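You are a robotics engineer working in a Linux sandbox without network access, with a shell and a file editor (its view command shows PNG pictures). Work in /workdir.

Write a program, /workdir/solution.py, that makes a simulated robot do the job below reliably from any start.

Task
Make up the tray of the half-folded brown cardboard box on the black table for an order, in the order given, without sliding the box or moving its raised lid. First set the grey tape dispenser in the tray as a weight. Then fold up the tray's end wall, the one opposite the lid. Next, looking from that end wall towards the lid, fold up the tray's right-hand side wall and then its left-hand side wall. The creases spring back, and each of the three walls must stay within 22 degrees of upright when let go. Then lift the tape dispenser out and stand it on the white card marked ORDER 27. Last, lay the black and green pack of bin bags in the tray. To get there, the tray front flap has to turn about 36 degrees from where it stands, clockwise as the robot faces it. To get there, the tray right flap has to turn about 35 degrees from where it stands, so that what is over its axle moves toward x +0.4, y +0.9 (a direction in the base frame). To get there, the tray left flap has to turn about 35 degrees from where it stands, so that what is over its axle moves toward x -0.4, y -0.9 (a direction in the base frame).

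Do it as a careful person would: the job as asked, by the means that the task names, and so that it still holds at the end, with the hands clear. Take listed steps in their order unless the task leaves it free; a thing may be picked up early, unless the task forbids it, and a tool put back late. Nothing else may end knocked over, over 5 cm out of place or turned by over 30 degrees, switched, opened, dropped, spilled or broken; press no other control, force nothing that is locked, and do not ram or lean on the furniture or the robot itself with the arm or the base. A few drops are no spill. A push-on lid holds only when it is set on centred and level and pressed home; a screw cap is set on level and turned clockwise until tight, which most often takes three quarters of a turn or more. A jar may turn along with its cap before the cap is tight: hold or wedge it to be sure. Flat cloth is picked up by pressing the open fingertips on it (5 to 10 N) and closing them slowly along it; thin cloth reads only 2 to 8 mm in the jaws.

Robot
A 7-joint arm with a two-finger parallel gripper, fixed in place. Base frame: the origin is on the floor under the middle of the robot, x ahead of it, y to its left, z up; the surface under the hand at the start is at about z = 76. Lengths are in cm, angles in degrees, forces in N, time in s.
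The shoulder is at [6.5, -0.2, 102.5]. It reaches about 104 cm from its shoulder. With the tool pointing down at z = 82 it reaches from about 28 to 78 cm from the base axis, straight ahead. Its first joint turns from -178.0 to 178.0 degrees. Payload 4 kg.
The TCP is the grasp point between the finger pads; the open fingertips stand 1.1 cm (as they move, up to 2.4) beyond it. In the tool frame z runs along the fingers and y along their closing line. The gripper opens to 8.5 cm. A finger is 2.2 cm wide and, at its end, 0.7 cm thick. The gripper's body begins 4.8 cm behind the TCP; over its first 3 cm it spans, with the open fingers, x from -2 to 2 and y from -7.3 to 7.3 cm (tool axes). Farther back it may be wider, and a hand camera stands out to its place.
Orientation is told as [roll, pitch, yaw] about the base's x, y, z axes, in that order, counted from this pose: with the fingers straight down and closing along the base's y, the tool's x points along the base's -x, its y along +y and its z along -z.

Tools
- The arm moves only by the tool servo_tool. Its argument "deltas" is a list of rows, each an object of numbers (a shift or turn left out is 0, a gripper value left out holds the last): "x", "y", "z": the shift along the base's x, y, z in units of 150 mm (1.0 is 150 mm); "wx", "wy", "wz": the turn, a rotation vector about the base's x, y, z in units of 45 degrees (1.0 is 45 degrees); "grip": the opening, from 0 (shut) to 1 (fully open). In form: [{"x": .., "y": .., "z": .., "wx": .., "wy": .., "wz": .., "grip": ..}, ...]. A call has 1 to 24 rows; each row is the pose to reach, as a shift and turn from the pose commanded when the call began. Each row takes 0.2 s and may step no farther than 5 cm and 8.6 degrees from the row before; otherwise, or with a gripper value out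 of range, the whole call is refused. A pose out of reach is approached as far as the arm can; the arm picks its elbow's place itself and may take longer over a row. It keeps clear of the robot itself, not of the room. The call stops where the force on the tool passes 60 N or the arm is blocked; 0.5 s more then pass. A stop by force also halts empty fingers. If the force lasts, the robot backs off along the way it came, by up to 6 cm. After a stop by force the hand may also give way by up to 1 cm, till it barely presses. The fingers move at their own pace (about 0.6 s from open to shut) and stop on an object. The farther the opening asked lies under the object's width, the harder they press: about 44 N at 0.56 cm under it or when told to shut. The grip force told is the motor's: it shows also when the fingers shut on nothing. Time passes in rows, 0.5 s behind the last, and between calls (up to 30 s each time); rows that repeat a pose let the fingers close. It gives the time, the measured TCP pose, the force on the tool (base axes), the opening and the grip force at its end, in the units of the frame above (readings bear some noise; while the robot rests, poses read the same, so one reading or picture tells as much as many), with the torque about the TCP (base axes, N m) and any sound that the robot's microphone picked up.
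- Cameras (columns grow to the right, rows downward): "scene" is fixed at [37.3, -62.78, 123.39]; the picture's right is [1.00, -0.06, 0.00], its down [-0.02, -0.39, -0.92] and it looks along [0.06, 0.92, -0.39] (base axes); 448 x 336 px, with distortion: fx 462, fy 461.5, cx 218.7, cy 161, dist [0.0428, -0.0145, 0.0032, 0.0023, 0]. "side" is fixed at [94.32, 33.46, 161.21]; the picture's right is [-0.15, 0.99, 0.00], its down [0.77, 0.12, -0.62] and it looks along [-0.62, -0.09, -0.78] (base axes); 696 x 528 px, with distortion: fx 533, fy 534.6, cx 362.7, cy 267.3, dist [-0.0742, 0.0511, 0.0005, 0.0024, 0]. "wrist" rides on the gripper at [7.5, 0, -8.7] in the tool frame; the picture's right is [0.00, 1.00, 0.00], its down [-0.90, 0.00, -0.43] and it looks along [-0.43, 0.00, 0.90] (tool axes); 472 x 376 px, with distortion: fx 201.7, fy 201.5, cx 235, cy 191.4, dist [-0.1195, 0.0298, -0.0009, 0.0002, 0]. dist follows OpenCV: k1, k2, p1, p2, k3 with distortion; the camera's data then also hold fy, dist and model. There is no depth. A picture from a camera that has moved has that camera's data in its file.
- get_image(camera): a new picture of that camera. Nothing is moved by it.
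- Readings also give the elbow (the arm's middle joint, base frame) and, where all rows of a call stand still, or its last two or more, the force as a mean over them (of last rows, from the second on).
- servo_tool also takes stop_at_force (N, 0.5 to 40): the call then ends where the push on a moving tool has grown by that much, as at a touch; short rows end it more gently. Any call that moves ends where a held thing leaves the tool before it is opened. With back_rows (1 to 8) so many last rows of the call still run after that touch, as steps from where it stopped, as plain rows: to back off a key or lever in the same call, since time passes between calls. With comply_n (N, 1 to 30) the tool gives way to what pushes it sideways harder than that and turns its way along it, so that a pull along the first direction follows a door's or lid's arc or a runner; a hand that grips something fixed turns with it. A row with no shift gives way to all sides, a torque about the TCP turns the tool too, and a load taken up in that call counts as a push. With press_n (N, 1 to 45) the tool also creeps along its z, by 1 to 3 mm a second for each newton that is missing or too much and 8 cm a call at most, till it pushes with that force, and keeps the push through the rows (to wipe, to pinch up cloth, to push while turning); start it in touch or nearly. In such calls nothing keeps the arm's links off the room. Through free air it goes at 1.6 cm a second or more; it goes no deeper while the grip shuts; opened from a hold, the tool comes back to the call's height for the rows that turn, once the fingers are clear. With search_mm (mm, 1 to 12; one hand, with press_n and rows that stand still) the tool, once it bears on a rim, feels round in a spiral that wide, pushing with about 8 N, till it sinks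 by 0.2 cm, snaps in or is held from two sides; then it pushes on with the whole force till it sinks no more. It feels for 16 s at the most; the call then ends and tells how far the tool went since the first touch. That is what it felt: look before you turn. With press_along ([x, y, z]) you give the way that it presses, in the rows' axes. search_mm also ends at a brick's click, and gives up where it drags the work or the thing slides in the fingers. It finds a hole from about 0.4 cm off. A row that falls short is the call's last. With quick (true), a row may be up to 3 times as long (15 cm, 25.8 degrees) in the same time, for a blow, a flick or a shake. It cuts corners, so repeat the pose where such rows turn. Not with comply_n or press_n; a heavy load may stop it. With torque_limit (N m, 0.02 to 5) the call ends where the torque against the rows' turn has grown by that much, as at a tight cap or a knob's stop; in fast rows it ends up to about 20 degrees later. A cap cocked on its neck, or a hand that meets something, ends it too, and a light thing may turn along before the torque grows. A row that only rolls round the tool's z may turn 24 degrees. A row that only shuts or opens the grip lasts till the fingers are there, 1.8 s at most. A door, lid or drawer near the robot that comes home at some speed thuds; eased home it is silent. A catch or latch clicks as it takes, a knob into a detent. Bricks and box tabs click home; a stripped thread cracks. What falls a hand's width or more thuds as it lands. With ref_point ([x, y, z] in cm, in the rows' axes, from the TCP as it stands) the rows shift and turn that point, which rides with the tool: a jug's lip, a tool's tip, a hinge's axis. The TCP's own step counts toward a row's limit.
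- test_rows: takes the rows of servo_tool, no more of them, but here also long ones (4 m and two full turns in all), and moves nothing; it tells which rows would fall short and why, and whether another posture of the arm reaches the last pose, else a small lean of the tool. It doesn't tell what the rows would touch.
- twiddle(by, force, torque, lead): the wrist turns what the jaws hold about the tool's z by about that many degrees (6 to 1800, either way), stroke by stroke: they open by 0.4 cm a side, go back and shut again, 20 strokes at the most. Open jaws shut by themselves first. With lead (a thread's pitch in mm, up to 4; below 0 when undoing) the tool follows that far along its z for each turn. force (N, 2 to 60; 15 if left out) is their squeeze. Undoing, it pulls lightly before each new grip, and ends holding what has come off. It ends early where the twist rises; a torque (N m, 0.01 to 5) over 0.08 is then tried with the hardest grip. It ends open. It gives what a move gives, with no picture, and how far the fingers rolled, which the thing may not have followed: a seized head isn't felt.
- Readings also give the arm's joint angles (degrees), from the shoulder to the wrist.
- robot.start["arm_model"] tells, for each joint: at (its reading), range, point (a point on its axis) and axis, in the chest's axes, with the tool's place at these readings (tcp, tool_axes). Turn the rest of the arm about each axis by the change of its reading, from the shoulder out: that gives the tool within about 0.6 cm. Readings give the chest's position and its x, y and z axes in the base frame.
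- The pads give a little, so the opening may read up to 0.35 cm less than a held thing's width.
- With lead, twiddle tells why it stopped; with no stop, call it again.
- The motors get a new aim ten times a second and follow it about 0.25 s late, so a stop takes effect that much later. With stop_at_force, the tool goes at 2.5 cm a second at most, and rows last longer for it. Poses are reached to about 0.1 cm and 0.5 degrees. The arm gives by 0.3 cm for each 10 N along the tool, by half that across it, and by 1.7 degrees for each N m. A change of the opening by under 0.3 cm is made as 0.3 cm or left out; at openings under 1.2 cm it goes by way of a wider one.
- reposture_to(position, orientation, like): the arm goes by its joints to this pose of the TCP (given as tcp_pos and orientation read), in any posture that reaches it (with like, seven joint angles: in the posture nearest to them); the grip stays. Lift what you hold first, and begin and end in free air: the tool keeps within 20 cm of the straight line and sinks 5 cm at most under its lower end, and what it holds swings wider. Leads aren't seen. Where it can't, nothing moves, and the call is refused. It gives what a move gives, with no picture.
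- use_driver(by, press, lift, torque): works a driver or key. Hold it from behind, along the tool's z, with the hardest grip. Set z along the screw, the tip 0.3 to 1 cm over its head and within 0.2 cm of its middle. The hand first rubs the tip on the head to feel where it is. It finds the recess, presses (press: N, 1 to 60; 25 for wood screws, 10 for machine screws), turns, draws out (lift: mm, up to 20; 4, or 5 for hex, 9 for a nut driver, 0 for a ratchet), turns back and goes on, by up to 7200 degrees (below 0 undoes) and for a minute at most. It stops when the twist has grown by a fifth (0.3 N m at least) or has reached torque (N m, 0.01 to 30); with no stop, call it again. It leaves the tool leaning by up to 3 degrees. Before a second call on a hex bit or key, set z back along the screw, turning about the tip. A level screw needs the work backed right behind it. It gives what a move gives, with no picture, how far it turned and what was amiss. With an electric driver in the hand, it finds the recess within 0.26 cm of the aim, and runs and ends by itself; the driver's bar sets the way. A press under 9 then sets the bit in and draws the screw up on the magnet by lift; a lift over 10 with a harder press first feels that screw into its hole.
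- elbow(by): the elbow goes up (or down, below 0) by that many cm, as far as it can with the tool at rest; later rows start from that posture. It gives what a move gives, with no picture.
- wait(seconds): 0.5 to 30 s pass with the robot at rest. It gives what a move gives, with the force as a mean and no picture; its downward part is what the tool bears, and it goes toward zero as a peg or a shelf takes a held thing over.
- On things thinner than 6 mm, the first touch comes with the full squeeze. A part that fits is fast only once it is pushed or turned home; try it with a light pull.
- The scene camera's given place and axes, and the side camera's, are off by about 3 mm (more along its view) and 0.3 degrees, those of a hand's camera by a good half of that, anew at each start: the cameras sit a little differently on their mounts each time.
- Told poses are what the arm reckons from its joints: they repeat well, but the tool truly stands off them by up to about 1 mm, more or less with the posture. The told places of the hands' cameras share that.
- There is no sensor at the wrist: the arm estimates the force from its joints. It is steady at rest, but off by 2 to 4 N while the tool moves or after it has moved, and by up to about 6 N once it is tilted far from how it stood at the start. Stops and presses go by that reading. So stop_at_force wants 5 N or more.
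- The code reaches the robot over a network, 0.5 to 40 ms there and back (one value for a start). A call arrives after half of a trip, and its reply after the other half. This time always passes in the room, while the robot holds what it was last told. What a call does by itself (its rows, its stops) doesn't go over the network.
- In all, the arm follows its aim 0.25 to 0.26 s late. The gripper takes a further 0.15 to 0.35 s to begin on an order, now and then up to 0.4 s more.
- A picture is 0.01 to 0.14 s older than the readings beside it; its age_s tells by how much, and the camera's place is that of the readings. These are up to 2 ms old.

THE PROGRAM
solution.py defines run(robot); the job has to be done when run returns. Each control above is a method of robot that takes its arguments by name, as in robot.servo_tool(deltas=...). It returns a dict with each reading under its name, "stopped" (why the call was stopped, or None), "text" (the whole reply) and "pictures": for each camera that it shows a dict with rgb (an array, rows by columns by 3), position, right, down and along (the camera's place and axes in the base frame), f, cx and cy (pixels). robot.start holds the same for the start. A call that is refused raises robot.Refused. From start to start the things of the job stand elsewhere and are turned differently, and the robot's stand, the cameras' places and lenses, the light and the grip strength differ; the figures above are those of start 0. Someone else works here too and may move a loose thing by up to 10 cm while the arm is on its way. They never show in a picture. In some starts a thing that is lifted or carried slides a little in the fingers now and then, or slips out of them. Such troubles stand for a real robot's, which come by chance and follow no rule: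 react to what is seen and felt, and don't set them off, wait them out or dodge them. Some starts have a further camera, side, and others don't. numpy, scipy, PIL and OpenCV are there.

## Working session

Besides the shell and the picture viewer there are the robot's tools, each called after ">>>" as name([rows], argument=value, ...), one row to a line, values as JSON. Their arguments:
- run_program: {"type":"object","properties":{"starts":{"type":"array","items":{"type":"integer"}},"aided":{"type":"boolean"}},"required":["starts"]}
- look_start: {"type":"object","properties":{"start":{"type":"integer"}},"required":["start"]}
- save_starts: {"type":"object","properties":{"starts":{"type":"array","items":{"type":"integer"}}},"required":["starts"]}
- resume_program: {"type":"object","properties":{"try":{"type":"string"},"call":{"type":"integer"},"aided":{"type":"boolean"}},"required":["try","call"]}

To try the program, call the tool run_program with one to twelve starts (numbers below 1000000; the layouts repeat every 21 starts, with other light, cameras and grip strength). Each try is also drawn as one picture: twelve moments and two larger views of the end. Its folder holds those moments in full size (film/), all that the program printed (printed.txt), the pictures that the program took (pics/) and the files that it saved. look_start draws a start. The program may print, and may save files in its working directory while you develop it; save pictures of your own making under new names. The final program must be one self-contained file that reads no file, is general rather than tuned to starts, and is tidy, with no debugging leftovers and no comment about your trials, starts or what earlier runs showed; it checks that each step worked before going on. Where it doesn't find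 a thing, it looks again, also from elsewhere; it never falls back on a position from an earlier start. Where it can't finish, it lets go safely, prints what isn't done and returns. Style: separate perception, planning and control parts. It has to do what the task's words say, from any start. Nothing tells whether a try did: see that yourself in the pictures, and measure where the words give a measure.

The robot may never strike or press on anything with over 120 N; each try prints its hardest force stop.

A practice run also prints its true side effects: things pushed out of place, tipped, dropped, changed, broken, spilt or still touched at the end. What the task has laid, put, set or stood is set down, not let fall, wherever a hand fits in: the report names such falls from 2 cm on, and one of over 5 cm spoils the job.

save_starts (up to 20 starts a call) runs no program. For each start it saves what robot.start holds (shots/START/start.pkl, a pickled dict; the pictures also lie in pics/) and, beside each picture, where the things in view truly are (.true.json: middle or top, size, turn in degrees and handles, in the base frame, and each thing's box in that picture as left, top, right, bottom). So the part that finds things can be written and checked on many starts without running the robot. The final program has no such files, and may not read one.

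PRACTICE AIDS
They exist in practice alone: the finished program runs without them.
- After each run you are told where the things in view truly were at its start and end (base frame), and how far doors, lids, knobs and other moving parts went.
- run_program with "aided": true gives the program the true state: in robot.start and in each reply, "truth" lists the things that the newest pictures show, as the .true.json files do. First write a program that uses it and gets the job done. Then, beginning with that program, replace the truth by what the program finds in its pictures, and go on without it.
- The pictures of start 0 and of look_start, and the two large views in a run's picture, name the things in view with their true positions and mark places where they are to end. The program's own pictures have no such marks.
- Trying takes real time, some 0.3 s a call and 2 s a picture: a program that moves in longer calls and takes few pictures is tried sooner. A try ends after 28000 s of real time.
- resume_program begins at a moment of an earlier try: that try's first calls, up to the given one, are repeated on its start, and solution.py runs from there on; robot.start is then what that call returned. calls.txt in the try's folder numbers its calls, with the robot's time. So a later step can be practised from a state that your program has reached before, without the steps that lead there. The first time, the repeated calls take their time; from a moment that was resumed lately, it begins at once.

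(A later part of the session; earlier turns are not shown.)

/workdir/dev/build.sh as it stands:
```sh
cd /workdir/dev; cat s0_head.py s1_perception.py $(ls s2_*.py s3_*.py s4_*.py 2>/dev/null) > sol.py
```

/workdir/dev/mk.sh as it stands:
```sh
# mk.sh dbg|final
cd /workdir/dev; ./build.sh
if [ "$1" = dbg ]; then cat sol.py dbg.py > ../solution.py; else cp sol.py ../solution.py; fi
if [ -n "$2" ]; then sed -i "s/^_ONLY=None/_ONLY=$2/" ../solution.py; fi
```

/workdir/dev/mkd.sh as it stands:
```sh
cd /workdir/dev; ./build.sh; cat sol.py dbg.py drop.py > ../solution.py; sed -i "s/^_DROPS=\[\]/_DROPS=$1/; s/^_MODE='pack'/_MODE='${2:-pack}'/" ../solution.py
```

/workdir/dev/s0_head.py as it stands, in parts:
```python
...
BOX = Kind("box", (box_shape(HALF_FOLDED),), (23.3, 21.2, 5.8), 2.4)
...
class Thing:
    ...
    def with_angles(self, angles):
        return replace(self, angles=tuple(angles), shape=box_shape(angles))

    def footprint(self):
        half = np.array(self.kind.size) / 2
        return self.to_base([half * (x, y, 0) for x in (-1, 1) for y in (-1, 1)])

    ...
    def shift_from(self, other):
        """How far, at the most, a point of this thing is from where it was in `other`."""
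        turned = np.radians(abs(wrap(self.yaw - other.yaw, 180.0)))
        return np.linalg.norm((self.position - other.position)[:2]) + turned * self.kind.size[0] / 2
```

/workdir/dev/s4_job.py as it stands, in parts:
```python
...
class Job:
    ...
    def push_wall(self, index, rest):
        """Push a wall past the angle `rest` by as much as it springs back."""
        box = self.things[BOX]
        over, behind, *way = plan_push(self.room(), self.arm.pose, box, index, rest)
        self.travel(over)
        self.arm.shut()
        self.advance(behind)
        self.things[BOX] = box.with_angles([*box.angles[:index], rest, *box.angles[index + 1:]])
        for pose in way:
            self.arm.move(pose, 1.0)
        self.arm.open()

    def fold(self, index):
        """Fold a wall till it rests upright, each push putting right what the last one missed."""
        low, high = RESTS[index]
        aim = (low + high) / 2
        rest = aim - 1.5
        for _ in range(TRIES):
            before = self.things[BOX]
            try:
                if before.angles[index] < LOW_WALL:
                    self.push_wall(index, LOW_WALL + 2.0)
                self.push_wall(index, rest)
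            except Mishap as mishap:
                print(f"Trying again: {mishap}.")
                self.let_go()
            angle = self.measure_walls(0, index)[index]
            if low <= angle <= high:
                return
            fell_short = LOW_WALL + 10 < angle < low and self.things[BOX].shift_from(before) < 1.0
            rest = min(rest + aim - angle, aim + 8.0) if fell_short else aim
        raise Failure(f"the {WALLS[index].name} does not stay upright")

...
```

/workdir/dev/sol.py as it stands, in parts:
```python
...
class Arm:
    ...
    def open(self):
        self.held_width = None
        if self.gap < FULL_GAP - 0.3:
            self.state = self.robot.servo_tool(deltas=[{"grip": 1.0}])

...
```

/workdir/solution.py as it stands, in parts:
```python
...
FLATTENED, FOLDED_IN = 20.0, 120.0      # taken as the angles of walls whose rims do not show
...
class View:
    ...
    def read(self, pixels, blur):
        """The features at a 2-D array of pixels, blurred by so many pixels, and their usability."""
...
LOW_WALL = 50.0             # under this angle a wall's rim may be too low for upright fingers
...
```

```bash
cd /workdir && cat dev/s2_planning.py; cat dev/drop.py; cat dev/dbg.py; ls runs/050*; cat runs/050*/printed.txt | tail -40
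```

```text
# =============================================================================
# Planning
# =============================================================================
# A pose of the tool is an array [x, y, z, yaw, roll, lean]. With all three angles
# at zero the fingers point straight down and close along the base's y. Lean tips
# the hand about its closing line and roll about the length of what it holds, so
# a held thing stays level while only the yaw changes.

FINGERS_DOWN = np.diag([-1.0, 1.0, -1.0])
SHOULDER = np.array([6.0, 0.0, 102.5])
HAND_LENGTH = 30.9          # from the wrist's centre to the TCP
ARM_LENGTH = 73.3           # from the shoulder to the wrist's centre, stretched
TWIST_LIMIT = 170.0         # of the last joint, either way
FULL_GAP = 8.5
SHUT_TIP = 2.4              # how far the shut fingertips stand beyond the TCP
FINGER_HALF = 1.05          # from between the shut fingers to the middle of a wall that they touch
WRIST_CAMERA = np.array([7.5, 0.0, -8.7])
SIGHT_LINE = np.array([-0.28, 0.0, 0.96])   # in which the wrist camera sees most, in tool axes

SURVEY_Z = 114.0
GRASP_HEIGHT = 3.0
CARRY_HEIGHT = 9.0          # of a carried thing's underside
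LIFTS = CARRY_HEIGHT * UP + square_grid(3, 1.5)
SKIM = 1.0 * UP             # the lift of a thing that is drawn aside
PUSH_HEIGHT = 4.2           # of the fingertips on a wall
SPRING_BACK = 17.5          # of a crease that is let go
LOW_WALL = 50.0             # under this angle a wall's rim may be too low for upright fingers
CLEAR = 2.0                 # the room to keep round the hand where there is a choice
TOUCHING = -0.5             # the room at which the hand would touch, as its spheres are generous
CLUTTER_HEIGHT = 40.0
LEANS = (0, 8, -8, 15, -15, 22, -22, 30, -30)
ROLLS = (0, 12, -12, 24, -24)
OFF_MIDDLE = (0, -3, 3, -5.5, 5.5, -6.5, 6.5)     # where along its length a thing may be gripped


def tool_axes(poses):
    return Rotation.from_euler("ZXY", poses[..., 3:], degrees=True).as_matrix() @ FINGERS_DOWN


def wrist_from_shoulder(poses):
    return poses[..., :3] - HAND_LENGTH * tool_axes(poses)[..., 2] - SHOULDER


def arm_bearing(poses):
    wrist = wrist_from_shoulder(poses)
    return np.degrees(np.arctan2(wrist[..., 1], wrist[..., 0]))


def twist(poses):
    """About where the last joint stands with the elbow up."""
    return poses[..., 3] - arm_bearing(poses) + 180.0


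def make_pose(position, yaw, roll=0.0, lean=0.0):
    """A pose whose yaw is so counted that no way to it leads over the last joint's end stop."""
    pose = np.array([*position, yaw, roll, lean], float)
    pose[3] += wrap(twist(pose)) - twist(pose)
    return pose


def pose_with(tool_point, point, yaw, roll=0.0, lean=0.0):
    """The pose that brings a point of the tool to a point in the room."""
    return make_pose(point - tool_axes(np.array([*point, yaw, roll, lean])) @ tool_point, yaw, roll, lean)


def shifted(pose, offsets):
    """The pose moved by one offset, or by each of several."""
    offsets = np.asarray(offsets, float)
    return pose + np.concatenate([offsets, np.zeros_like(offsets)], axis=-1)


def reachable(poses, reserve=1.0):
    wrist = wrist_from_shoulder(poses)
    return ((np.linalg.norm(wrist, axis=-1) < ARM_LENGTH - reserve)
            & (np.linalg.norm(wrist[..., :2], axis=-1) > 20 + reserve)
            & (np.abs(twist(poses)) < TWIST_LIMIT - 12 * reserve))


def outreach(poses):
    return np.linalg.norm(poses[..., :2] - SHOULDER[:2], axis=-1)


def span(steps):
    """About how far the hand's outer parts move in steps from pose to pose."""
    return np.linalg.norm(steps * (1, 1, 1, 0.15, 0.4, 0.4), axis=-1)


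def hand_spheres(gap):
    """Rows [x, y, z, radius], in tool axes, that cover the hand at this opening."""
    opened = gap / FULL_GAP
    tip = SHUT_TIP - 1.3 * opened ** 2
    spheres = [(8.3, 0, -9.8, 2.6), (5, 0, -12, 2.2), (-5, 0, -9.3, 2.3), (0, 0, -12, 4.3), (0, 0, -15, 4.3)]
    spheres += [(0, 0, z, 4.8) for z in (-19, -23, -27, -31)]
    for side in (-1, 1):
        spheres += [(0, side * (gap / 2 + 0.3), tip - 1.0, 1.0), (0, side * (gap / 2 + 0.7), tip - 3.0, 1.3),
                    (0, side * (3.0 + 2.4 * opened), -4.0, 1.7), (0, side * (4.3 + 0.9 * opened), -6.3, 2.1),
                    (0, side * 2.5, -8, 2.7), (5.6, side * 2.8, -16.5, 2.2)]
    return np.array(spheres, float)


def loaded_spheres(thing, hold):
    """The spheres of the hand, and of a thing that it grips in the pose `hold`."""
    length, width, height = thing.kind.size
    points = [(x, y, z) for x in np.linspace(-length / 2, length / 2, 9)
              for y in (-width / 2, 0, width / 2) for z in (0, height / 2)]
    points = (thing.to_base(points) - hold[:3]) @ tool_axes(hold)
    return np.vstack([hand_spheres(width), np.c_[points, np.full(len(points), 0.3)]])


class Room:
    """What the hand has to keep clear of: things, but for their flat parts, and the outline of tall clutter."""

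    def __init__(self, things=(), outline=()):
        clouds = [thing.to_base(thing.shape.cloud[thing.shape.cloud[:, 2] > 1.0]) for thing in things]
        clouds += [thing.to_base(TABS) for thing in things if thing.kind is BOX]
        clouds += [np.linspace(foot, foot + CLUTTER_HEIGHT * UP, 40) for foot in outline]
        self.tree = cKDTree(np.vstack([SHOULDER] + clouds))

    def clearance(self, poses, spheres):
        """The least room round the spheres in each pose, counted up to a little over CLEAR."""
        flat = poses.reshape(-1, 6)
        centres = flat[:, None, :3] + spheres[:, :3] @ tool_axes(flat).transpose(0, 2, 1)
        distances = self.tree.query(centres, distance_upper_bound=8.0)[0] - spheres[:, 3]
        return np.minimum(distances.min(axis=1), CLEAR + 1.0).reshape(poses.shape[:-1])

    def best_leg(self, start, ends, spheres):
        """Of straight legs from a pose, the roomiest short one: its end and its least room."""
        room = self.clearance(np.linspace(start, ends, 7), spheres)
        merit = room.mean(axis=0) - 0.08 * span(ends - ends.mean(axis=0)) - 100 * ~reachable(ends)
        best = merit.argmax()
        return ends[best], room[:, best].min() if reachable(ends[best]) else -np.inf


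def plan_path(room, start, goal, spheres, rise_cost):
    """The corners of a clear way to a pose: straight if that will do, else with the least detour.

    Detours away from the robot count as long, for little is known of what stands there.
    """
    first, last = room.clearance(np.array([start, goal]), spheres)
    offsets = np.vstack([square_grid(24, 4) + rise * UP for rise in (0, 4, 10, 18, 26)])
    paths = np.vstack([np.stack(np.broadcast_arrays(start, shifted(start + a * (goal - start), offsets),
                                                    shifted(start + b * (goal - start), offsets), goal), axis=1)
                       for a, b in ((0.5, 0.5), (0.25, 0.75), (0, 0.5), (0.5, 1), (0, 1))])
    costs = (span(np.diff(paths, axis=1)).sum(axis=1) + rise_cost * np.tile(offsets[:, 2], 5)
             + 3 * outreach(paths).max(axis=1))
    for path in itertools.chain([np.array([start, goal])], paths[costs.argsort()]):
        poses = np.vstack([np.linspace(a, b, int(span(b - a) / 1.2) + 2) for a, b in zip(path, path[1:])])
        needed = np.minimum(np.minimum(first + 0.2 * span(poses - start), last + 0.2 * span(poses - goal)), CLEAR)
        if reachable(poses, 0.0).all() and (room.clearance(poses, spheres) > needed - 0.3).all():
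            return [b for a, b in zip(path, path[1:]) if span(b - a) > 0.01]
    raise Mishap("there is no clear way for the hand")


def survey_pose(bearing):
    """High over the lid and near the robot, with the camera looking down and outwards."""
    return make_pose((*(SHOULDER + 42 * heading(bearing))[:2], SURVEY_Z), bearing + 180, lean=20)


def plan_view(room, now, thing):
    """A pose from which the wrist camera sees a thing well; the box, from over its tray."""
    distance, yaw_step = (31, 180) if thing.kind is BOX else (36, 20)
    poses = np.array([pose_with(WRIST_CAMERA + distance * SIGHT_LINE, thing.position, yaw, lean=lean)
                      for yaw in thing.yaw + np.arange(0, 360, yaw_step) for lean in LEANS])
    costs = 0.5 * np.abs(poses[:, 5]) - 10 * room.clearance(poses, hand_spheres(FULL_GAP))
    if thing.kind is BOX:
        costs += 0.2 * np.abs(wrap(poses[:, 3] - thing.yaw))
    else:
        costs += 0.03 * np.abs(poses[:, 3] - now[3]) + 2 * np.maximum(outreach(poses) - 50, 0)
    costs[~reachable(poses)] = np.inf
    if np.isinf(costs.min()):
        raise Mishap(f"the {thing.kind.name} is out of reach")
    return poses[costs.argmin()]


@dataclass(frozen=True, eq=False)
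class Access:
    """The way to a thing where it stands: open by `hover` and `near` to `hold`, loaded from there to `lifted`."""
    hover: np.ndarray
    near: np.ndarray
    hold: np.ndarray
    lifted: np.ndarray
    room: float

    @property
    def is_low(self):
        """Whether the thing is only drawn aside, close over the table."""
        return self.lifted[2] - self.hold[2] < CARRY_HEIGHT / 2


def plan_access(room, thing, hold, lifts=LIFTS):
    if not reachable(hold):
        return Access(hold, hold, hold, hold, -np.inf)
    back, hand = -tool_axes(hold)[:, 2], hand_spheres(FULL_GAP)
    over_top = back / back[2] * (thing.kind.size[2] + 2.0 - GRASP_HEIGHT)
    near, low = room.best_leg(hold, shifted(hold, over_top + np.arange(-4, 5, 2)[:, None] * heading(hold[3])), hand)
    hover, high = room.best_leg(near, shifted(near, 8 * back + square_grid(4, 2)), hand)
    lifted, loaded = room.best_leg(hold, shifted(hold, lifts), loaded_spheres(thing, hold))
    return Access(hover, near, hold, lifted, min(low, high, loaded + 1.0))


def access_cost(access, now):
    if access.room < TOUCHING:
        return np.inf
    return 0.01 * abs(access.hold[3] - now[3]) + 3 * max(CLEAR - access.room, 0.0) + 10 * max(0.8 - access.room, 0.0)


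def destination(thing, onto):
    """The thing as it is to stand: in line with the card or the tray, and about in its middle.

    The long pack goes a little towards the tray's open end, away from the end wall.
    """
    place = onto.to_base((0.8 if thing.kind is PACK else 0.0, 0.0, 0.0))
    return replace(thing, position=on_table(place) + TRAY_FLOOR * UP, yaw=onto.yaw)


def plan_placing(room, thing, hold, onto):
    """The access to a thing's destination for a hand that grips it in the pose `hold`."""
    accesses = []
    for half_turn in (0, 180):
        placed = replace(destination(thing, onto), yaw=onto.yaw + half_turn)
        pose = make_pose(placed.to_base(thing.to_own(hold[:3])), hold[3] + placed.yaw - thing.yaw, *hold[4:])
        accesses.append(plan_access(room, placed, pose))
    return min(accesses, key=lambda access: access_cost(access, hold))


def grasps(thing, home):
    """The ways to take a thing, as (cost, pose, offsets to choose its lift from), the plainest first.

    The pack, being round and light, may be taken askew and off its middle. Held like that the
    dispenser would swing down, so it is sooner drawn back to `home`, the free place that it came from.
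    """
    rolls, weight = (ROLLS, 0.3) if thing.kind is PACK else ((0,), 2.0)
    homewards = on_table(home) - on_table(thing.position)
    options = []
    for half_turn, lean, roll, along in itertools.product((0, 180), (*LEANS, 38, -38), rolls, OFF_MIDDLE):
        short = GRASP_HEIGHT - PACK_AXIS + 0.03 * abs(roll)     # keeps the lower finger off the ground
        hold = pose_with(short * UP, thing.to_base((along, 0, PACK_AXIS)), thing.yaw + half_turn, roll, lean)
        cost = 0.1 * abs(lean) + 3 * (abs(lean) > 30) + 0.2 * abs(roll)
        options.append((cost + weight * along ** 2, hold, LIFTS))
        if 2.5 < np.linalg.norm(homewards) < 12:
            options.append((cost + 4 + 0.05 * along ** 2, hold, (homewards + SKIM)[None]))
    return sorted(options, key=lambda option: option[0])


def plan_picking(room, clutter, now, thing, home, onto):
    """The access to a thing, in a grasp in which it can also be set down on `onto` or be drawn to `home`.

    The clutter is only roughly known, so it weighs against a grasp but rules none out.
    """
    best, least, hand = None, np.inf, hand_spheres(FULL_GAP)
    between_fingers = np.array([(0, y, z, 1.6) for y in np.arange(-3.5, 4) for z in (0, -2)])
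    for cost, hold, lifts in grasps(thing, home):
        if cost >= least:
            break
        cost += 4 * max(1.0 - clutter.clearance(hold, hand), 0.0)
        if cost >= least or room.clearance(hold, np.vstack([hand, between_fingers])) < TOUCHING:
            continue
        pick = plan_access(room, thing, hold, lifts)
        cost += access_cost(pick, now)
        if cost < least and not pick.is_low:
            cost += access_cost(plan_placing(room, thing, hold, onto), hold)
        if cost < least:
            best, least = pick, cost
    if not best:
        raise Mishap(f"there is no room or reach to move the {thing.kind.name}")
    return best


def push_stations(angle, rest):
    """How shut fingers push a wall that stands at `angle` so that it springs back to `rest`.

    Gives their slant and their tips' places (out from the crease, up), from over the wall on.
    They rise with the wall's rim, which would catch on them if it had to slide up;
    a wall that lies low is first scooped up from under its rim.
    """
    side = 1 if rest > angle else -1
    reached = PUSH_HEIGHT / np.tan(np.radians(rest + side * SPRING_BACK))
    if angle < LOW_WALL:
        slant, way = 40, [(8.0, 0.9), (4.6, 0.8), (3.8, 2.2), (reached + 0.5, PUSH_HEIGHT - 0.5)]
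    else:
        slant, way = 0, [(side * (FINGER_HALF + 5.0), PUSH_HEIGHT - 2.4), (side * (FINGER_HALF + 1.0), PUSH_HEIGHT),
                         (reached + side * FINGER_HALF, PUSH_HEIGHT)]
    start = way[0][0]
    return slant, [(start, 12.0), *way, (start, PUSH_HEIGHT), (start, 12.0)]


def plan_push(room, now, box, index, rest):
    """The poses in which the shut fingers push a wall, to leave it at the angle `rest`, and draw back."""
    wall, hand = WALLS[index], hand_spheres(0.0)
    bearing = box.yaw + wall.bearing
    slant, stations = push_stations(box.angles[index], rest)
    options = []
    for side, lean, along in itertools.product((-1, 1), LEANS, (0, -2.5, 2.5, -5.5, 5.5)):
        foot = on_table(box.position) + wall.crease * heading(bearing) + along * heading(bearing + 90)
        poses = np.array([pose_with(SHUT_TIP * UP, foot + out * heading(bearing) + up * UP,
                                    bearing + 90 * side, slant * side, lean) for out, up in stations])
        if reachable(poses).all():
            descent = room.clearance(np.linspace(poses[0], poses[1], 10), hand).min()
            least = min(room.clearance(poses, hand[hand[:, 2] < -3]).min(), descent + 1, CLEAR)
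            options.append((0.1 * abs(lean) + 0.4 * abs(along) + 0.01 * abs(poses[0, 3] - now[3]) - 3 * least, poses))
    if not options:
        raise Mishap(f"the {wall.name} is out of reach")
    return min(options, key=lambda option: option[0])[1]


def plan_righting(room, now, pack, box):
    """The poses in which the hand comes down on a rolled pack, turns it back about its axis and leaves.

    While no print shows, its ends can't be told apart; it is then always turned the same way in the tray.
    """
    if pack.shape.roll > 80 and abs(wrap(pack.yaw - box.yaw)) > 90:
        pack = replace(pack, yaw=pack.yaw + 180)
    axis = pack.position + PACK_AXIS * UP
    options = []
    for half_turn, first, last in itertools.product((0, 180), ROLLS, ROLLS):
        stations = [(11.0, first, 0.0), (1.0, first, 0.0), (1.0, first, 0.4), (1.0, (first + last) / 2, 0.4),
                    (1.0, last, 0.4), (1.0, last, 0.1), (11.0, last, 0.1)]
        poses = np.array([pose_with(back * UP, axis + rise * UP, pack.yaw + half_turn, roll)
                          for back, roll, rise in stations])
        if reachable(poses).all() and room.clearance(poses, hand_spheres(FULL_GAP)).min() > 0.5:
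            left = pack.shape.roll + (first - last if half_turn else last - first)
            options.append((abs(left) + 0.1 * abs(first + last) + 0.01 * abs(poses[0, 3] - now[3]), poses))
    if not options:
        raise Mishap("there is no room to turn the pack")
    return min(options, key=lambda option: option[0])[1]


def lies_well(thing, onto):
    """Whether a thing is on the middle of the card, or wholly on the tray's floor."""
    if onto.kind is CARD:
        return bool(np.all(np.abs(onto.to_own(thing.position)[:2]) < (2.5, 1.5)))
    spare = 2.0 if thing.kind is DISPENSER else -0.5
    return bool(np.all(np.abs(onto.to_own(thing.footprint())[:, :2]) < np.array(BOX.size[:2]) / 2 - spare))


# ---- practice harness: lets the pack go at chosen places (box frame u, v, yaw) ----
_DROPS=[]
_armed=[]
_MODE='pack'
_K=lambda: PACK if _MODE=='pack' else DISPENSER
_travel=Job.travel
def _travel2(s,goal):
    if _armed and s.load and s.load[0].kind is _K():
        u,v,yaw=_armed.pop(); thing,access=s.load; box=s.things[BOX]
        onto=replace(box,position=box.to_base((u-0.8*(_K() is PACK),v,0)),yaw=box.yaw+yaw)
        acc=plan_placing(Room(),thing,access.hold,onto)
        _travel(s,shifted(acc.hold,CARRY_HEIGHT*UP))
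        s.arm.open(); s.arm.robot.wait(seconds=1.0); s.arm.picture(); _state(s,'DROPPED %s'%((u,v,yaw),))
        raise Mishap('test drop')
    _travel(s,goal)
Job.travel=_travel2
def _state(s,tag):
    r=s.arm.robot; T=r.truth; b=T['half-folded box']; p=T['roll of bin bags']; d=T['tape dispenser']
    r.say('STATE',tag,'pack',((np.array(p['centre'])-b['centre'])@turn(UP,b['yaw'])).round(1),'yaw',round(wrap(p['yaw']-b['yaw'])),'tilt',p['tilt'],
          'walls',[T.get('tray %s flap'%w,{}).get('now') for w in ('front','right','left')],'disp',((np.array(d['centre'])-b['centre'])@turn(UP,b['yaw'])).round(1),round(wrap(d['yaw']-b['yaw'])),d['tilt'],'box',b['centre'],b['yaw'])
def _steps3(s):
    st=_steps(s)
    def walls():
        if _MODE!='in': s.things[BOX]=s.things[BOX].with_angles([80.,88.,88.])
    def one(d):
        if _MODE=='out' and d is not _DROPS[0]: st[1][1]()
        _armed.append(d)
        for name,f in {'pack':st[7:],'out':st[6:7],'in':st[1:2]}[_MODE]: f()
        _state(s,'END')
    return [st[0],('walls',walls)]+[('drop %s'%(d,),partial(one,d)) for d in _DROPS]+(st[2:6] if _MODE=='in' else [])
Job.steps=_steps3


# ---- development wrapper (never part of the final program) ----
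import pickle as _pk, time as _tm
_NAMES={BOX:'half-folded box',CARD:'order card',DISPENSER:'tape dispenser',PACK:'roll of bin bags'}
class _Rob:
    def __init__(s,r):
        s.r=r; s.start=r.start; s.Refused=r.Refused; s.truth={}; s.st=r.start; s.n=0; s.log=open('log.txt','w'); s.pos={}; s.calls=0; s.take(r.start)
    def say(s,*a): print('[%5.1f #%d]'%(s.st.get('t',0),s.calls),*a,file=s.log,flush=True)
    def take(s,st):
        if 'tcp_pos' in st: s.st=st
        for t in st.get('truth') or []: s.truth[t['name']]=t
        job=_J[0] if _J else None
        for k,n in _NAMES.items():
            t=s.truth.get(n)
            if not t: continue
            c=np.array(t['centre']); o=s.pos.get(n); held=job and job.load and job.load[0].kind is k
            if held:
                p=job.arm.pose.copy(); p[:3]=s.st['tcp_pos']; rel=(c-p[:3])@turn(UP,s.st['orientation'][2]); o=s.pos.get('rel')
                if o is None or np.linalg.norm(rel-o[0])>0.3 or abs(t['tilt']-o[1])>2: s.say('INHAND',n[:6],rel.round(1),'tilt',t['tilt'],'gap',s.st['finger_gap'],'at',c); s.pos['rel']=(rel,t['tilt'])
            elif o is not None and np.linalg.norm(c-o)>(0.15 if k is BOX else 0.5): s.say('MOVED',n[:6],o,'->',c,t['yaw'],t['tilt'],'tcp',s.st['tcp_pos'])
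            if held or n not in s.pos or np.linalg.norm(c-s.pos[n])>(0.15 if k is BOX else 0.5): s.pos[n]=c
        if not(job and job.load): s.pos.pop('rel',None)
        return st
    def __getattr__(s,name):
        def f(**kw):
            st=getattr(s.r,name)(**kw); s.calls+=1; s.take(st)
            if name=='get_image':
                s.n+=1; job=_J[0]
                _pk.dump({'pic':st['pictures'][kw['camera']],'truth':dict(s.truth),'tcp':s.st['tcp_pos'],'ori':s.st['orientation'],'gap':s.st['finger_gap'],'t':s.st['t'],
                          'known':{k.name:(t.position,t.yaw,t.angles,k.shapes.index(t.shape) if t.shape in k.shapes else 0) for k,t in job.known().items()}},open('p%02d.pkl'%s.n,'wb'))
            elif st.get('stopped'): s.say('stop',st['stopped'][:70],st['tcp_pos'],'F',st['wrist_force'])
            return st
        return f
_J=[]
_find,_find_box,_run,_move=find,find_box,run,Arm.move
def _report(kind,th,dt):
    r=_J[0].arm.robot; t=r.truth.get(_NAMES[kind]); e=''
    if th and t:
        d=(th.position-np.array(t['centre']))@turn(UP,t['yaw']); e='err %.1f %.1f %.0f'%(d[0],d[1],wrap(th.yaw-t['yaw'],kind.period))+(' roll %d tilt %d'%(th.shape.roll,t['tilt']) if kind is PACK else '')
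    r.say('p%02d'%r.n,kind.name[:9],'%.2f'%th.score if th else None,e or (th and (th.position.round(1),round(th.yaw))),'h %.0f'%(r.st['tcp_pos'][2]-76),'%.1fs'%dt)
def find(view,kind,*a):
    t=_tm.process_time(); th=_find(view,kind,*a)
    if kind is not BOX: _report(kind,th,_tm.process_time()-t)
    return th
def find_box(*a):
    t=_tm.process_time(); th=_find_box(*a); _report(BOX,th,_tm.process_time()-t); return th
def _mv(s,goal,step=4.0,force=None):
    try: return _move(s,goal,step,force)
    finally: s.robot.say('  mv',np.round(goal,1).tolist(),step,force or '',*(['flaps',[s.robot.truth.get('tray %s'%w,{}).get('now') for w in ('front flap','right flap','left flap','right corner tab','left corner tab')],'at',((np.array(s.state['tcp_pos'])-s.robot.truth['half-folded box']['centre'])@turn(UP,s.robot.truth['half-folded box']['yaw'])).round(1),s.state['wrist_force']] if s.gap<1 else ['j',np.round(s.state['joint angles']).astype(int).tolist()]))
Arm.move=_mv
_mw=Job.measure_walls
def _mw2(s,*i):
    a=_mw(s,*i); r=s.arm.robot; r.say("WALL",i,[float(x) for x in a],[r.truth.get('tray %s flap'%w,{}).get('now') for w in ('front','right','left')]); return a
Job.measure_walls=_mw2
_init=Job.__init__
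def _init2(s,robot): _init(s,robot); _J.append(s)
Job.__init__=_init2
_ONLY=None
_steps=Job.steps
def _steps2(s):
    st=_steps(s)
    if not _ONLY: return st
    def walls():
        T=s.arm.robot.truth; s.things[BOX]=s.things[BOX].with_angles([80.,88.,88.]) if _ONLY[0]>4 else s.things[BOX]
    return [st[0],('walls',walls)]+[st[i] for i in _ONLY]
Job.steps=_steps2
def run(robot):
    _run(_Rob(robot))
calls.txt
film
film.png
log.txt
p01.pkl
p02.pkl
p03.pkl
p04.pkl
p05.pkl
p06.pkl
p07.pkl
p08.pkl
p09.pkl
p10.pkl
p11.pkl
p12.pkl
p13.pkl
p14.pkl
p15.pkl
p16.pkl
p17.pkl
p18.pkl
p19.pkl
p20.pkl
p21.pkl
p22.pkl
p23.pkl
p24.pkl
p25.pkl
p26.pkl
p27.pkl
p28.pkl
p29.pkl
p30.pkl
p31.pkl
p32.pkl
p33.pkl
p34.pkl
p35.pkl
p36.pkl
p37.pkl
p38.pkl
p39.pkl
p40.pkl
p41.pkl
p42.pkl
p43.pkl
p44.pkl
p45.pkl
p46.pkl
p47.pkl
p48.pkl
p49.pkl
p50.pkl
p51.pkl
p52.pkl
pics
printed.txt
solution.py
Trying again: test drop.
Trying again: the thing slipped out of the fingers.
Trying again: the tape dispenser is not where it was.
Trying again: test drop.
Stopped, because the right-hand wall does not stay upright.
Not done: fold up the right-hand wall; fold up the left-hand wall; see that all three walls stay up.
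```

```bash
cd /workdir && grep -n "WALL\|STATE\|p[0-9][0-9] box" runs/050*/log.txt | tail -40; cat dev/evw3.py; ls runs/050*/pics | tail -20
```

```text
5:[ 17.0 #8] p03 box 0.50 err 0.7 0.1 -0 h 38 0.7s
6:[ 17.0 #8] p03 box 0.49 err 0.3 0.1 0 h 38 0.8s
7:[ 17.0 #8] p03 box 0.49 err -0.1 0.4 -0 h 38 0.8s
18:[ 40.3 #10] p04 box 0.50 err -0.0 0.2 0 h 22 1.3s
34:[ 71.3 #27] STATE DROPPED (2, -7, 15) pack [-36.2  25.9   2.5] yaw 70 tilt 2 walls [53.7, 1.5, 55.0] disp [ 1.7 -6.9  3.7] 13 0 box [44.6, 23.4, 76.1] -25.0
37:[ 78.1 #30] p09 box 0.49 err -0.1 0.1 0 h 22 1.1s
51:[ 98.2 #43] p14 box 0.54 err -0.1 0.1 -0 h 12 1.4s
60:[110.3 #50] p15 box 0.48 err -0.1 0.0 -0 h 21 1.3s
61:[110.3 #50] STATE END pack [-36.2  25.8   2.5] yaw 70 tilt 2 walls [53.7, 17.3, 54.9] disp [ 0.  -0.1  3.7] 0 0 box [44.6, 23.5, 76.1] -25.0
63:[113.1 #52] p16 box 0.49 err -0.1 0.0 -0 h 21 1.2s
79:[141.1 #66] p20 box 0.50 err -0.1 0.1 0 h 21 1.4s
91:[168.7 #78] p25 box 0.49 err -0.1 0.1 -0 h 21 1.3s
104:[192.5 #91] p30 box 0.55 err 0.3 0.0 -0 h 12 1.5s
113:[209.7 #99] p31 box 0.49 err -0.1 0.1 -0 h 21 1.1s
114:[209.7 #99] STATE END pack [-36.6  26.    2.5] yaw 70 tilt 2 walls [53.6, 16.1, 54.9] disp [-0.4  0.3  3.7] -180 0 box [44.9, 23.2, 76.1] -25.0
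116:[212.2 #101] p32 box 0.49 err -0.1 0.1 -0 h 21 1.1s
128:[235.6 #114] STATE DROPPED (6, -17, 35) pack [-36.6  25.7   2.5] yaw 70 tilt 2 walls [53.6, -0.1, 54.8] disp [  5.6 -17.4   3.6] 36 4 box [45.0, 23.4, 76.1] -25.0
131:[242.5 #117] p37 box 0.48 err -0.0 -0.0 -0 h 21 1.1s
147:[269.7 #132] p42 box 0.55 err 0.0 0.0 -0 h 12 0.8s
159:[296.7 #141] p43 box 0.48 err -0.0 0.1 -0 h 22 1.1s
160:[296.7 #141] STATE END pack [-36.7  25.8   2.5] yaw 70 tilt 2 walls [53.6, 15.3, 54.8] disp [-0.9  0.1  3.7] 0 0 box [45.0, 23.3, 76.1] -25.0
168:[319.5 #151] p44 box 0.44 err -0.2 0.2 -0 h 21 1.0s
169:[319.5 #151] WALL (0, 0) [86.5, 55.0, 55.0] [84.9, 15.4, 54.8]
177:[338.8 #161] p45 box 0.42 err -0.2 0.0 -0 h 22 0.9s
178:[338.8 #161] WALL (0, 1) [86.0, 50.0, 55.0] [84.9, 15.4, 54.8]
186:[357.6 #171] p46 box 0.42 err -0.3 0.0 -0 h 21 0.9s
187:[357.6 #171] WALL (0, 1) [87.0, 52.5, 55.0] [84.9, 15.4, 54.8]
195:[376.4 #181] p47 box 0.41 err -0.4 -0.0 -1 h 22 0.9s
196:[376.4 #181] WALL (0, 1) [87.0, 53.5, 55.0] [84.9, 15.4, 54.8]
204:[395.4 #191] p48 box 0.42 err -0.4 -0.1 -1 h 22 1.0s
205:[395.4 #191] WALL (0, 1) [88.0, 55.5, 55.0] [84.9, 15.4, 54.8]
213:[414.1 #201] p49 box 0.42 err -0.4 -0.1 -0 h 22 0.8s
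214:[414.1 #201] WALL (0, 1) [88.0, 55.0, 55.0] [84.9, 15.4, 54.8]
222:[432.9 #211] p50 box 0.41 err -0.4 -0.1 -0 h 22 0.8s
223:[432.9 #211] WALL (0, 1) [87.5, 55.0, 55.0] [84.9, 15.4, 54.8]
231:[453.1 #221] p51 box 0.42 err -0.3 -0.1 -0 h 22 0.9s
232:[453.1 #221] WALL (0, 1) [87.0, 53.0, 55.0] [84.9, 15.4, 54.8]
240:[473.5 #231] p52 box 0.43 err -0.3 -0.1 -0 h 22 0.8s
241:[473.5 #231] WALL (0, 1) [86.5, 53.0, 55.0] [84.9, 15.4, 54.8]
from evw import *
import final_v5 as O
R=[]; rng=np.random.default_rng(0)
for case in C:
    v,b,true=get(case)
    for i,w in enumerate(WALLS):
        if true[i] is not None:
            b2=replace(b,position=b.position+[*rng.uniform(-.35,.35,2),0])
            R.append((case[0],i,true[i],O.wall_angle(v,b,O.WALLS[i]) or 20,wall_angle(v,b,w),O.wall_angle(v,b2,O.WALLS[i]) or 20,wall_angle(v,b2,w)))
for r in R:
    if r[3]!=r[4] or r[5]!=r[6]: print(r)
173_wrist.json
173_wrist.png
184_wrist.json
184_wrist.png
195_wrist.json
195_wrist.png
206_wrist.json
206_wrist.png
217_wrist.json
217_wrist.png
228_wrist.json
228_wrist.png
239_wrist.json
239_wrist.png
250_wrist.json
250_wrist.png
260_wrist.json
260_wrist.png
271_wrist.json
271_wrist.png
```

```bash
cd /workdir && python3 -c "
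from PIL import Image
import glob
f=sorted(glob.glob('runs/050*/pics/*wrist.png'))[-3]
im=Image.open(f); im=im.resize((im.width*2,im.height*2),Image.LANCZOS); im.save('/tmp/w050.png')
"; cat dev/evw.py | head -50
```

```text
from sol import *
import pickle,glob,re,sys,os
K={k.name:k for k in (BOX,CARD,DISPENSER,PACK)}
def cases():
    out=[]
    for run in sorted(glob.glob('../runs/0[1-9]*')):
        try: L=open(run+'/log.txt').read()
        except OSError: continue
        ms=re.findall(r'(p\d+) box .*\n.*WALL \(([^)]*)\) \[([^\]]*)\] \[([^\]]*)\]',L)
        if not ms: continue
        try:
            if 'known' not in pickle.load(open(run+'/p01.pkl','rb')): continue
            c=np.median([colour_cast(pickle.load(open(f,'rb'))['pic']) for f in sorted(glob.glob(run+'/p*.pkl'))[:8]],axis=0)
        except Exception: continue
        for p,mv,meas,true in ms:
            d=pickle.load(open(f'{run}/{p}.pkl','rb')); known={}
            for n,(pos,y,A,i) in d['known'].items():
                k=K[n]; th=Thing(k,k.shapes[0],pos,y); known[k]=th.with_angles(A) if k is BOX else th
            v=View(d['pic'],c,d['gap']).without(known.get(DISPENSER),known.get(PACK))
            b=find_box(v,known,known[BOX].position,14.,[WALLS[int(i)] for i in mv.split(',') if i.strip()])
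            out.append((run[8:]+'/'+p,c,(b.position,b.yaw,b.angles),eval('['+true+']'),{n:(v_[0],v_[1]) for n,v_ in d['known'].items()}))
    return out
if not os.path.exists('evw.pkl'): pickle.dump(cases(),open('evw.pkl','wb'))
C=pickle.load(open('evw.pkl','rb'))
def get(case):
    f,c,(p,y,A),true,kn=case; d=pickle.load(open(f'../runs/{f}.pkl','rb'))
    th=[Thing(K[n],K[n].shapes[0],*kn[n]) for n in (DISPENSER.name,PACK.name) if n in kn]
    return View(d['pic'],c,d['gap']).without(*th),Thing(BOX,BOX.shapes[0],p,y).with_angles(A),true
def inward(view,box,wall,width):
    camera = box.to_own(view.origin)
    edge_on = np.degrees(np.arctan2(camera[2], camera @ heading(wall.bearing) - wall.crease))
    angles=np.arange(edge_on+3,165,0.5)
    edges = Edges(view, box, rim_lines(wall, 80.0), hide=False)
    offsets = np.array([wall.point(0, wall.height, a) - wall.point(0, wall.height, 80.0) for a in angles])
    points = box.to_base(edges.points + offsets[:, None])
    before, _, after, weight = edges.profiles(points, width)
    outwards = view.project(points + 0.3 * heading(box.yaw + wall.bearing)) - view.project(points)
    drop = (before - after)[..., 2] * np.sign((outwards * edges.across).sum(axis=-1))
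    scores = (weight * drop / (np.abs(drop) + 0.05)).sum(axis=1) / (weight.sum(axis=1) + 3)
    return scores.max(),angles[scores.argmax()],edge_on
if __name__=='__main__':
    print(len(C)); R=[]
    for case in C:
        v,b,true=get(case)
        for i,w in enumerate(WALLS):
            if true[i] is not None: R.append((case[0],i,true[i],*inward(v,b,w,2.5)))
    for r in sorted(R,key=lambda r:-r[3])[:25]: print(r[0],r[1],r[2],np.round(r[3:],2))
    print('edge-on of end wall',np.percentile([r[5] for r in R if r[1]==0],[0,10,50,100]).round())
    for r in R:
        if r[2]>96: print(' in',r[0],r[1],r[2],np.round(r[3:],2))
```

View /tmp/w050.png

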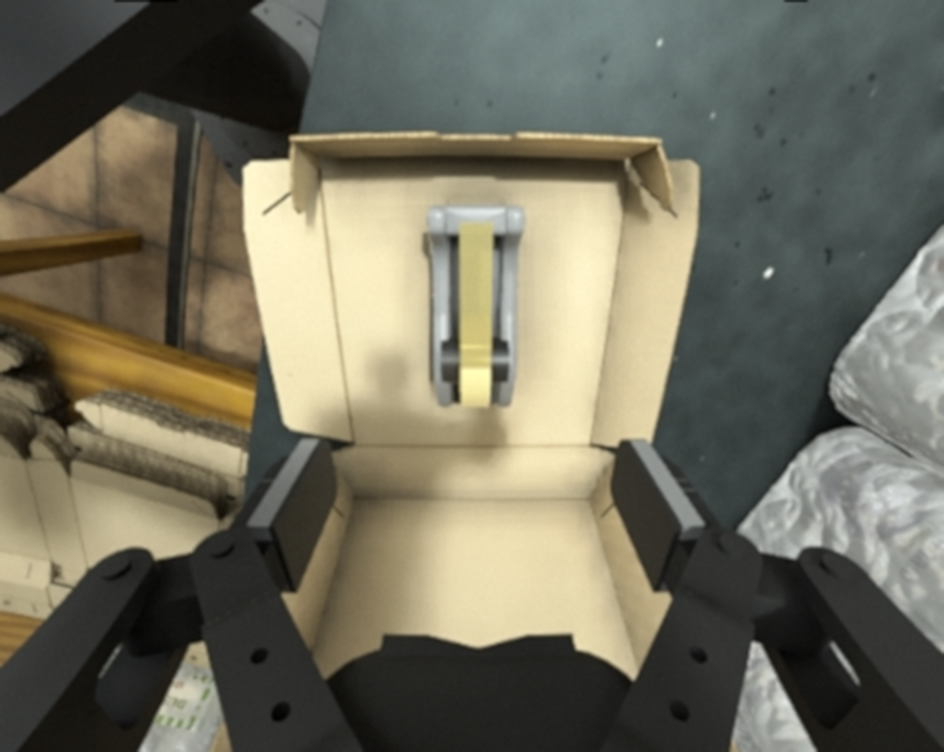

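```bash
cd /workdir && python3 - <<'E'
import re
p='dev/s4_job.py'; s=open(p).read()
s=s.replace('''        self.things[BOX] = box.with_angles([*box.angles[:index], rest, *box.angles[index + 1:]])
''','''        self.things[BOX] = box.with_angle(index, rest)
''')
s=s.replace('''        """Fold a wall till it rests upright, each push putting right what the last one missed."""
''','''        """Fold a wall till it rests upright, each push putting right what the last one missed.

        From above, a flattened wall can look half folded; it is known by a push passing over it.
        """
''')
s=s.replace('''            fell_short = LOW_WALL + 10 < angle < low and self.things[BOX].shift_from(before) < 1.0
            rest = min(rest + aim - angle, aim + 8.0) if fell_short else aim
''','''            box_stayed, wall_rose = self.things[BOX].shift_from(before) < 1.0, angle > LOW_WALL + 10
            if box_stayed and not wall_rose and before.angles[index] >= LOW_WALL:
                self.things[BOX] = self.things[BOX].with_angle(index, FLATTENED)
            rest = min(rest + aim - angle, aim + 8.0) if box_stayed and wall_rose and angle < low else aim
''')
open(p,'w').write(s)
p='dev/s0_head.py'; s=open(p).read()
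s=s.replace('''    def footprint(self):
''','''    def with_angle(self, index, angle):
        return self.with_angles([*self.angles[:index], angle, *self.angles[index + 1:]])

    def footprint(self):
''')
open(p,'w').write(s)
E
bash dev/mkd.sh "[(2,-7,15)]" in; python3 -c "import ast;ast.parse(open('solution.py').read())"; ls runs | tail -12
```

```text
040_start172
040_start173
041_start168
042_start168
043_start168
044_start168
045_start168
046_start168
047_start168
048_start168
049_start168
050_start168
```

>>> resume_program(try="040_start168", call=2, aided=true)

```text
start 168: the program ran to its end; ended at 186 s after 84 calls; force stops 0; side effects: none; picture: runs/051_start168/film.png
truly, at the start (base frame, cm): tape dispenser middle [64.3, -0.7, 79.6], turned 45.0 degrees; half-folded box middle [44.5, 23.3, 76.1], turned -25.0 degrees; tray front flap middle [32.5, 29.0, 78.4], turned to 54.0 degrees (shut 90.0, open 0.0); tray right flap middle [38.9, 12.5, 78.4], turned to 55.0 degrees (shut 90.0, open 0.0); tray left flap middle [49.3, 34.6, 78.4], turned to 55.0 degrees (shut 90.0, open 0.0); order card middle [20.5, 41.7, 76.1], turned 45.0 degrees; roll of bin bags middle [22.7, 62.2, 78.6], turned 45.0 degrees; lid right corner tab middle [55.9, 6.0, 100.7], turned to 85.4 degrees (shut 85.0, open 0.0); lid right flap middle [54.6, 5.1, 88.5], turned to 73.0 degrees (shut 73.0, open 0.0); lid front flap middle [61.2, 15.6, 100.0], turned to 74.0 degrees (shut 74.0, open 0.0); lid right back tab middle [52.6, 5.5, 77.6], turned to 87.7 degrees (shut 88.0, open 0.0); lid top flap middle [62.3, 15.1, 87.4], turned to 82.0 degrees (shut 82.0, open 0.0); cardboard scrap middle [77.1, -16.1, 76.1], turned -45.0 degrees; cardboard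 disc middle [80.3, -11.1, 76.1], turned -45.0 degrees; lid back flap middle [57.9, 17.1, 76.1], turned to -0.0 degrees (shut 98.0, open 0.0); cardboard disc middle [80.8, -9.2, 76.1], turned -45.0 degrees
truly, at the end (base frame, cm): tape dispenser middle [44.5, 23.2, 79.8], turned -26.0 degrees; half-folded box middle [44.7, 23.4, 76.1], turned -26.0 degrees; tray front flap middle [33.7, 28.7, 78.8], turned to 79.5 degrees (shut 90.0, open 0.0); tray right flap middle [39.6, 14.0, 78.9], turned to 88.5 degrees (shut 90.0, open 0.0); tray left flap middle [48.9, 33.2, 78.9], turned to 88.5 degrees (shut 90.0, open 0.0); order card middle [20.5, 41.7, 76.1], turned 45.0 degrees; roll of bin bags middle [22.7, 62.2, 78.6], turned 45.0 degrees; lid front flap middle [61.2, 15.4, 100.0], turned to 74.0 degrees (shut 74.0, open 0.0); lid right corner tab middle [55.8, 6.0, 100.7], turned to 85.4 degrees (shut 85.0, open 0.0); lid left corner tab middle [65.2, 25.6, 100.7], turned to 85.4 degrees (shut 85.0, open 0.0); lid right flap middle [54.5, 5.0, 88.5], turned to 73.0 degrees (shut 73.0, open 0.0); lid top flap middle [62.3, 14.9, 87.4], turned to 82.0 degrees (shut 82.0, open 0.0); lid left flap middle [65.2, 27.2, 88.5], turned to 73.0 degrees (shut 73.0, open 0.0); tray right corner tab middle [30.7, 19.6, 79.7], turned to 120.6 degrees (shut 90.0, open 0.0); tray left corner tab middle [39.0, 36.7, 79.7], turned to 119.8 degrees (shut 90.0, open 0.0); lid right back tab middle [52.6, 5.5, 77.6], turned to 87.7 degrees (shut 88.0, open 0.0)
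truly, parts that move: tray front flap turns from 90 (shut) to 0 (open) degrees: 54 at the start, 53.7 to 101.9 on the way, 79.5 at the end; tray right flap turns from 90 (shut) to 0 (open) degrees: 55 at the start, 44.9 to 106.4 on the way, 88.5 at the end; tray left flap turns from 90 (shut) to 0 (open) degrees: 55 at the start, 54.9 to 106.1 on the way, 88.5 at the end; lid right corner tab turns from 85 (shut) to 0 (open) degrees: 85.4 at the start, 85.4 to 85.4 on the way, 85.4 at the end; lid right flap turns from 73 (shut) to 0 (open) degrees: 73 at the start, 73 to 73 on the way, 73 at the end; lid front flap turns from 74 (shut) to 0 (open) degrees: 74 at the start, 74 to 74 on the way, 74 at the end; lid right back tab turns from 88 (shut) to 0 (open) degrees: 87.7 at the start, 87.7 to 87.7 on the way, 87.7 at the end; lid top flap turns from 82 (shut) to 0 (open) degrees: 82 at the start, 82 to 82 on the way, 82 at the end
Trying again: test drop.
Done.
```

```bash
cd /workdir && sed -n 138,148p runs/050*/calls.txt | cut -c1-150; bash dev/mk.sh dbg "[2,3,4,5,6,7,8,9]"; grep -n "^_ONLY" solution.py
```

```text
138 278.6 s servo_tool
139 279.9 s servo_tool
140 281.8 s servo_tool
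141 293.5 s reposture_to
142 296.7 s servo_tool
143 296.8 s get_image
144 301.7 s servo_tool
145 303.4 s servo_tool
146 308.1 s servo_tool
147 309.8 s servo_tool
148 310.8 s servo_tool
1522:_ONLY=[2,3,4,5,6,7,8,9]
```

>>> resume_program(try="050_start168", call=143, aided=true)

```text
start 168: the program ran to its end; ended at 568 s after 127 calls; force stops 0; side effects: none; picture: runs/052_start168/film.png
truly, at the start (base frame, cm): tape dispenser middle [64.3, -0.7, 79.6], turned 45.0 degrees; half-folded box middle [44.5, 23.3, 76.1], turned -25.0 degrees; tray front flap middle [32.5, 29.0, 78.4], turned to 54.0 degrees (shut 90.0, open 0.0); tray right flap middle [38.9, 12.5, 78.4], turned to 55.0 degrees (shut 90.0, open 0.0); tray left flap middle [49.3, 34.6, 78.4], turned to 55.0 degrees (shut 90.0, open 0.0); order card middle [20.5, 41.7, 76.1], turned 45.0 degrees; roll of bin bags middle [22.7, 62.2, 78.6], turned 45.0 degrees; lid right corner tab middle [55.9, 6.0, 100.7], turned to 85.4 degrees (shut 85.0, open 0.0); lid right flap middle [54.6, 5.1, 88.5], turned to 73.0 degrees (shut 73.0, open 0.0); lid front flap middle [61.2, 15.6, 100.0], turned to 74.0 degrees (shut 74.0, open 0.0); lid right back tab middle [52.6, 5.5, 77.6], turned to 87.7 degrees (shut 88.0, open 0.0); lid top flap middle [62.3, 15.1, 87.4], turned to 82.0 degrees (shut 82.0, open 0.0); cardboard scrap middle [77.1, -16.1, 76.1], turned -45.0 degrees; cardboard disc middle [80.3, -11.1, 76.1], turned -45.0 degrees; lid back flap middle [57.9, 17.1, 76.1], turned to -0.0 degrees (shut 98.0, open 0.0); cardboard disc middle [80.8, -9.2, 76.1], turned -45.0 degrees
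truly, at the end (base frame, cm): tape dispenser middle [20.6, 41.9, 79.8], turned 45.0 degrees; half-folded box middle [45.9, 24.9, 76.1], turned -25.0 degrees; tray front flap middle [35.2, 30.0, 78.9], turned to 85.8 degrees (shut 90.0, open 0.0); tray right flap middle [40.8, 15.5, 78.9], turned to 87.8 degrees (shut 90.0, open 0.0); tray left flap middle [49.9, 34.6, 78.9], turned to 91.8 degrees (shut 90.0, open 0.0); order card middle [20.5, 41.7, 76.1], turned 45.0 degrees; roll of bin bags middle [46.0, 24.7, 78.8], turned -26.0 degrees; lid right corner tab middle [57.0, 7.5, 100.7], turned to 85.4 degrees (shut 85.0, open 0.0); lid front flap middle [62.4, 17.0, 100.0], turned to 74.0 degrees (shut 74.0, open 0.0); lid left corner tab middle [66.4, 27.2, 100.7], turned to 85.4 degrees (shut 85.0, open 0.0); lid right flap middle [55.8, 6.6, 88.5], turned to 73.0 degrees (shut 73.0, open 0.0); lid top flap middle [63.5, 16.5, 87.4], turned to 82.0 degrees (shut 82.0, open 0.0); tray right corner tab middle [32.2, 21.1, 79.6], turned to 127.8 degrees (shut 90.0, open 0.0); lid left flap middle [66.3, 28.8, 88.5], turned to 73.0 degrees (shut 73.0, open 0.0); tray left corner tab middle [40.1, 37.9, 79.6], turned to 133.6 degrees (shut 90.0, open 0.0); lid right back tab middle [53.8, 7.1, 77.6], turned to 87.7 degrees (shut 88.0, open 0.0)
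truly, parts that move: tray front flap turns from 90 (shut) to 0 (open) degrees: 54 at the start, 53.6 to 111.4 on the way, 85.8 at the end; tray right flap turns from 90 (shut) to 0 (open) degrees: 55 at the start, -0.1 to 105.8 on the way, 87.8 at the end; tray left flap turns from 90 (shut) to 0 (open) degrees: 55 at the start, 53.5 to 109.5 on the way, 91.8 at the end; lid right corner tab turns from 85 (shut) to 0 (open) degrees: 85.4 at the start, 85.4 to 85.4 on the way, 85.4 at the end; lid right flap turns from 73 (shut) to 0 (open) degrees: 73 at the start, 73 to 73 on the way, 73 at the end; lid front flap turns from 74 (shut) to 0 (open) degrees: 74 at the start, 74 to 74 on the way, 74 at the end; lid right back tab turns from 88 (shut) to 0 (open) degrees: 87.7 at the start, 87.7 to 87.7 on the way, 87.7 at the end; lid top flap turns from 82 (shut) to 0 (open) degrees: 82 at the start, 82 to 82 on the way, 82 at the end
Done.
```

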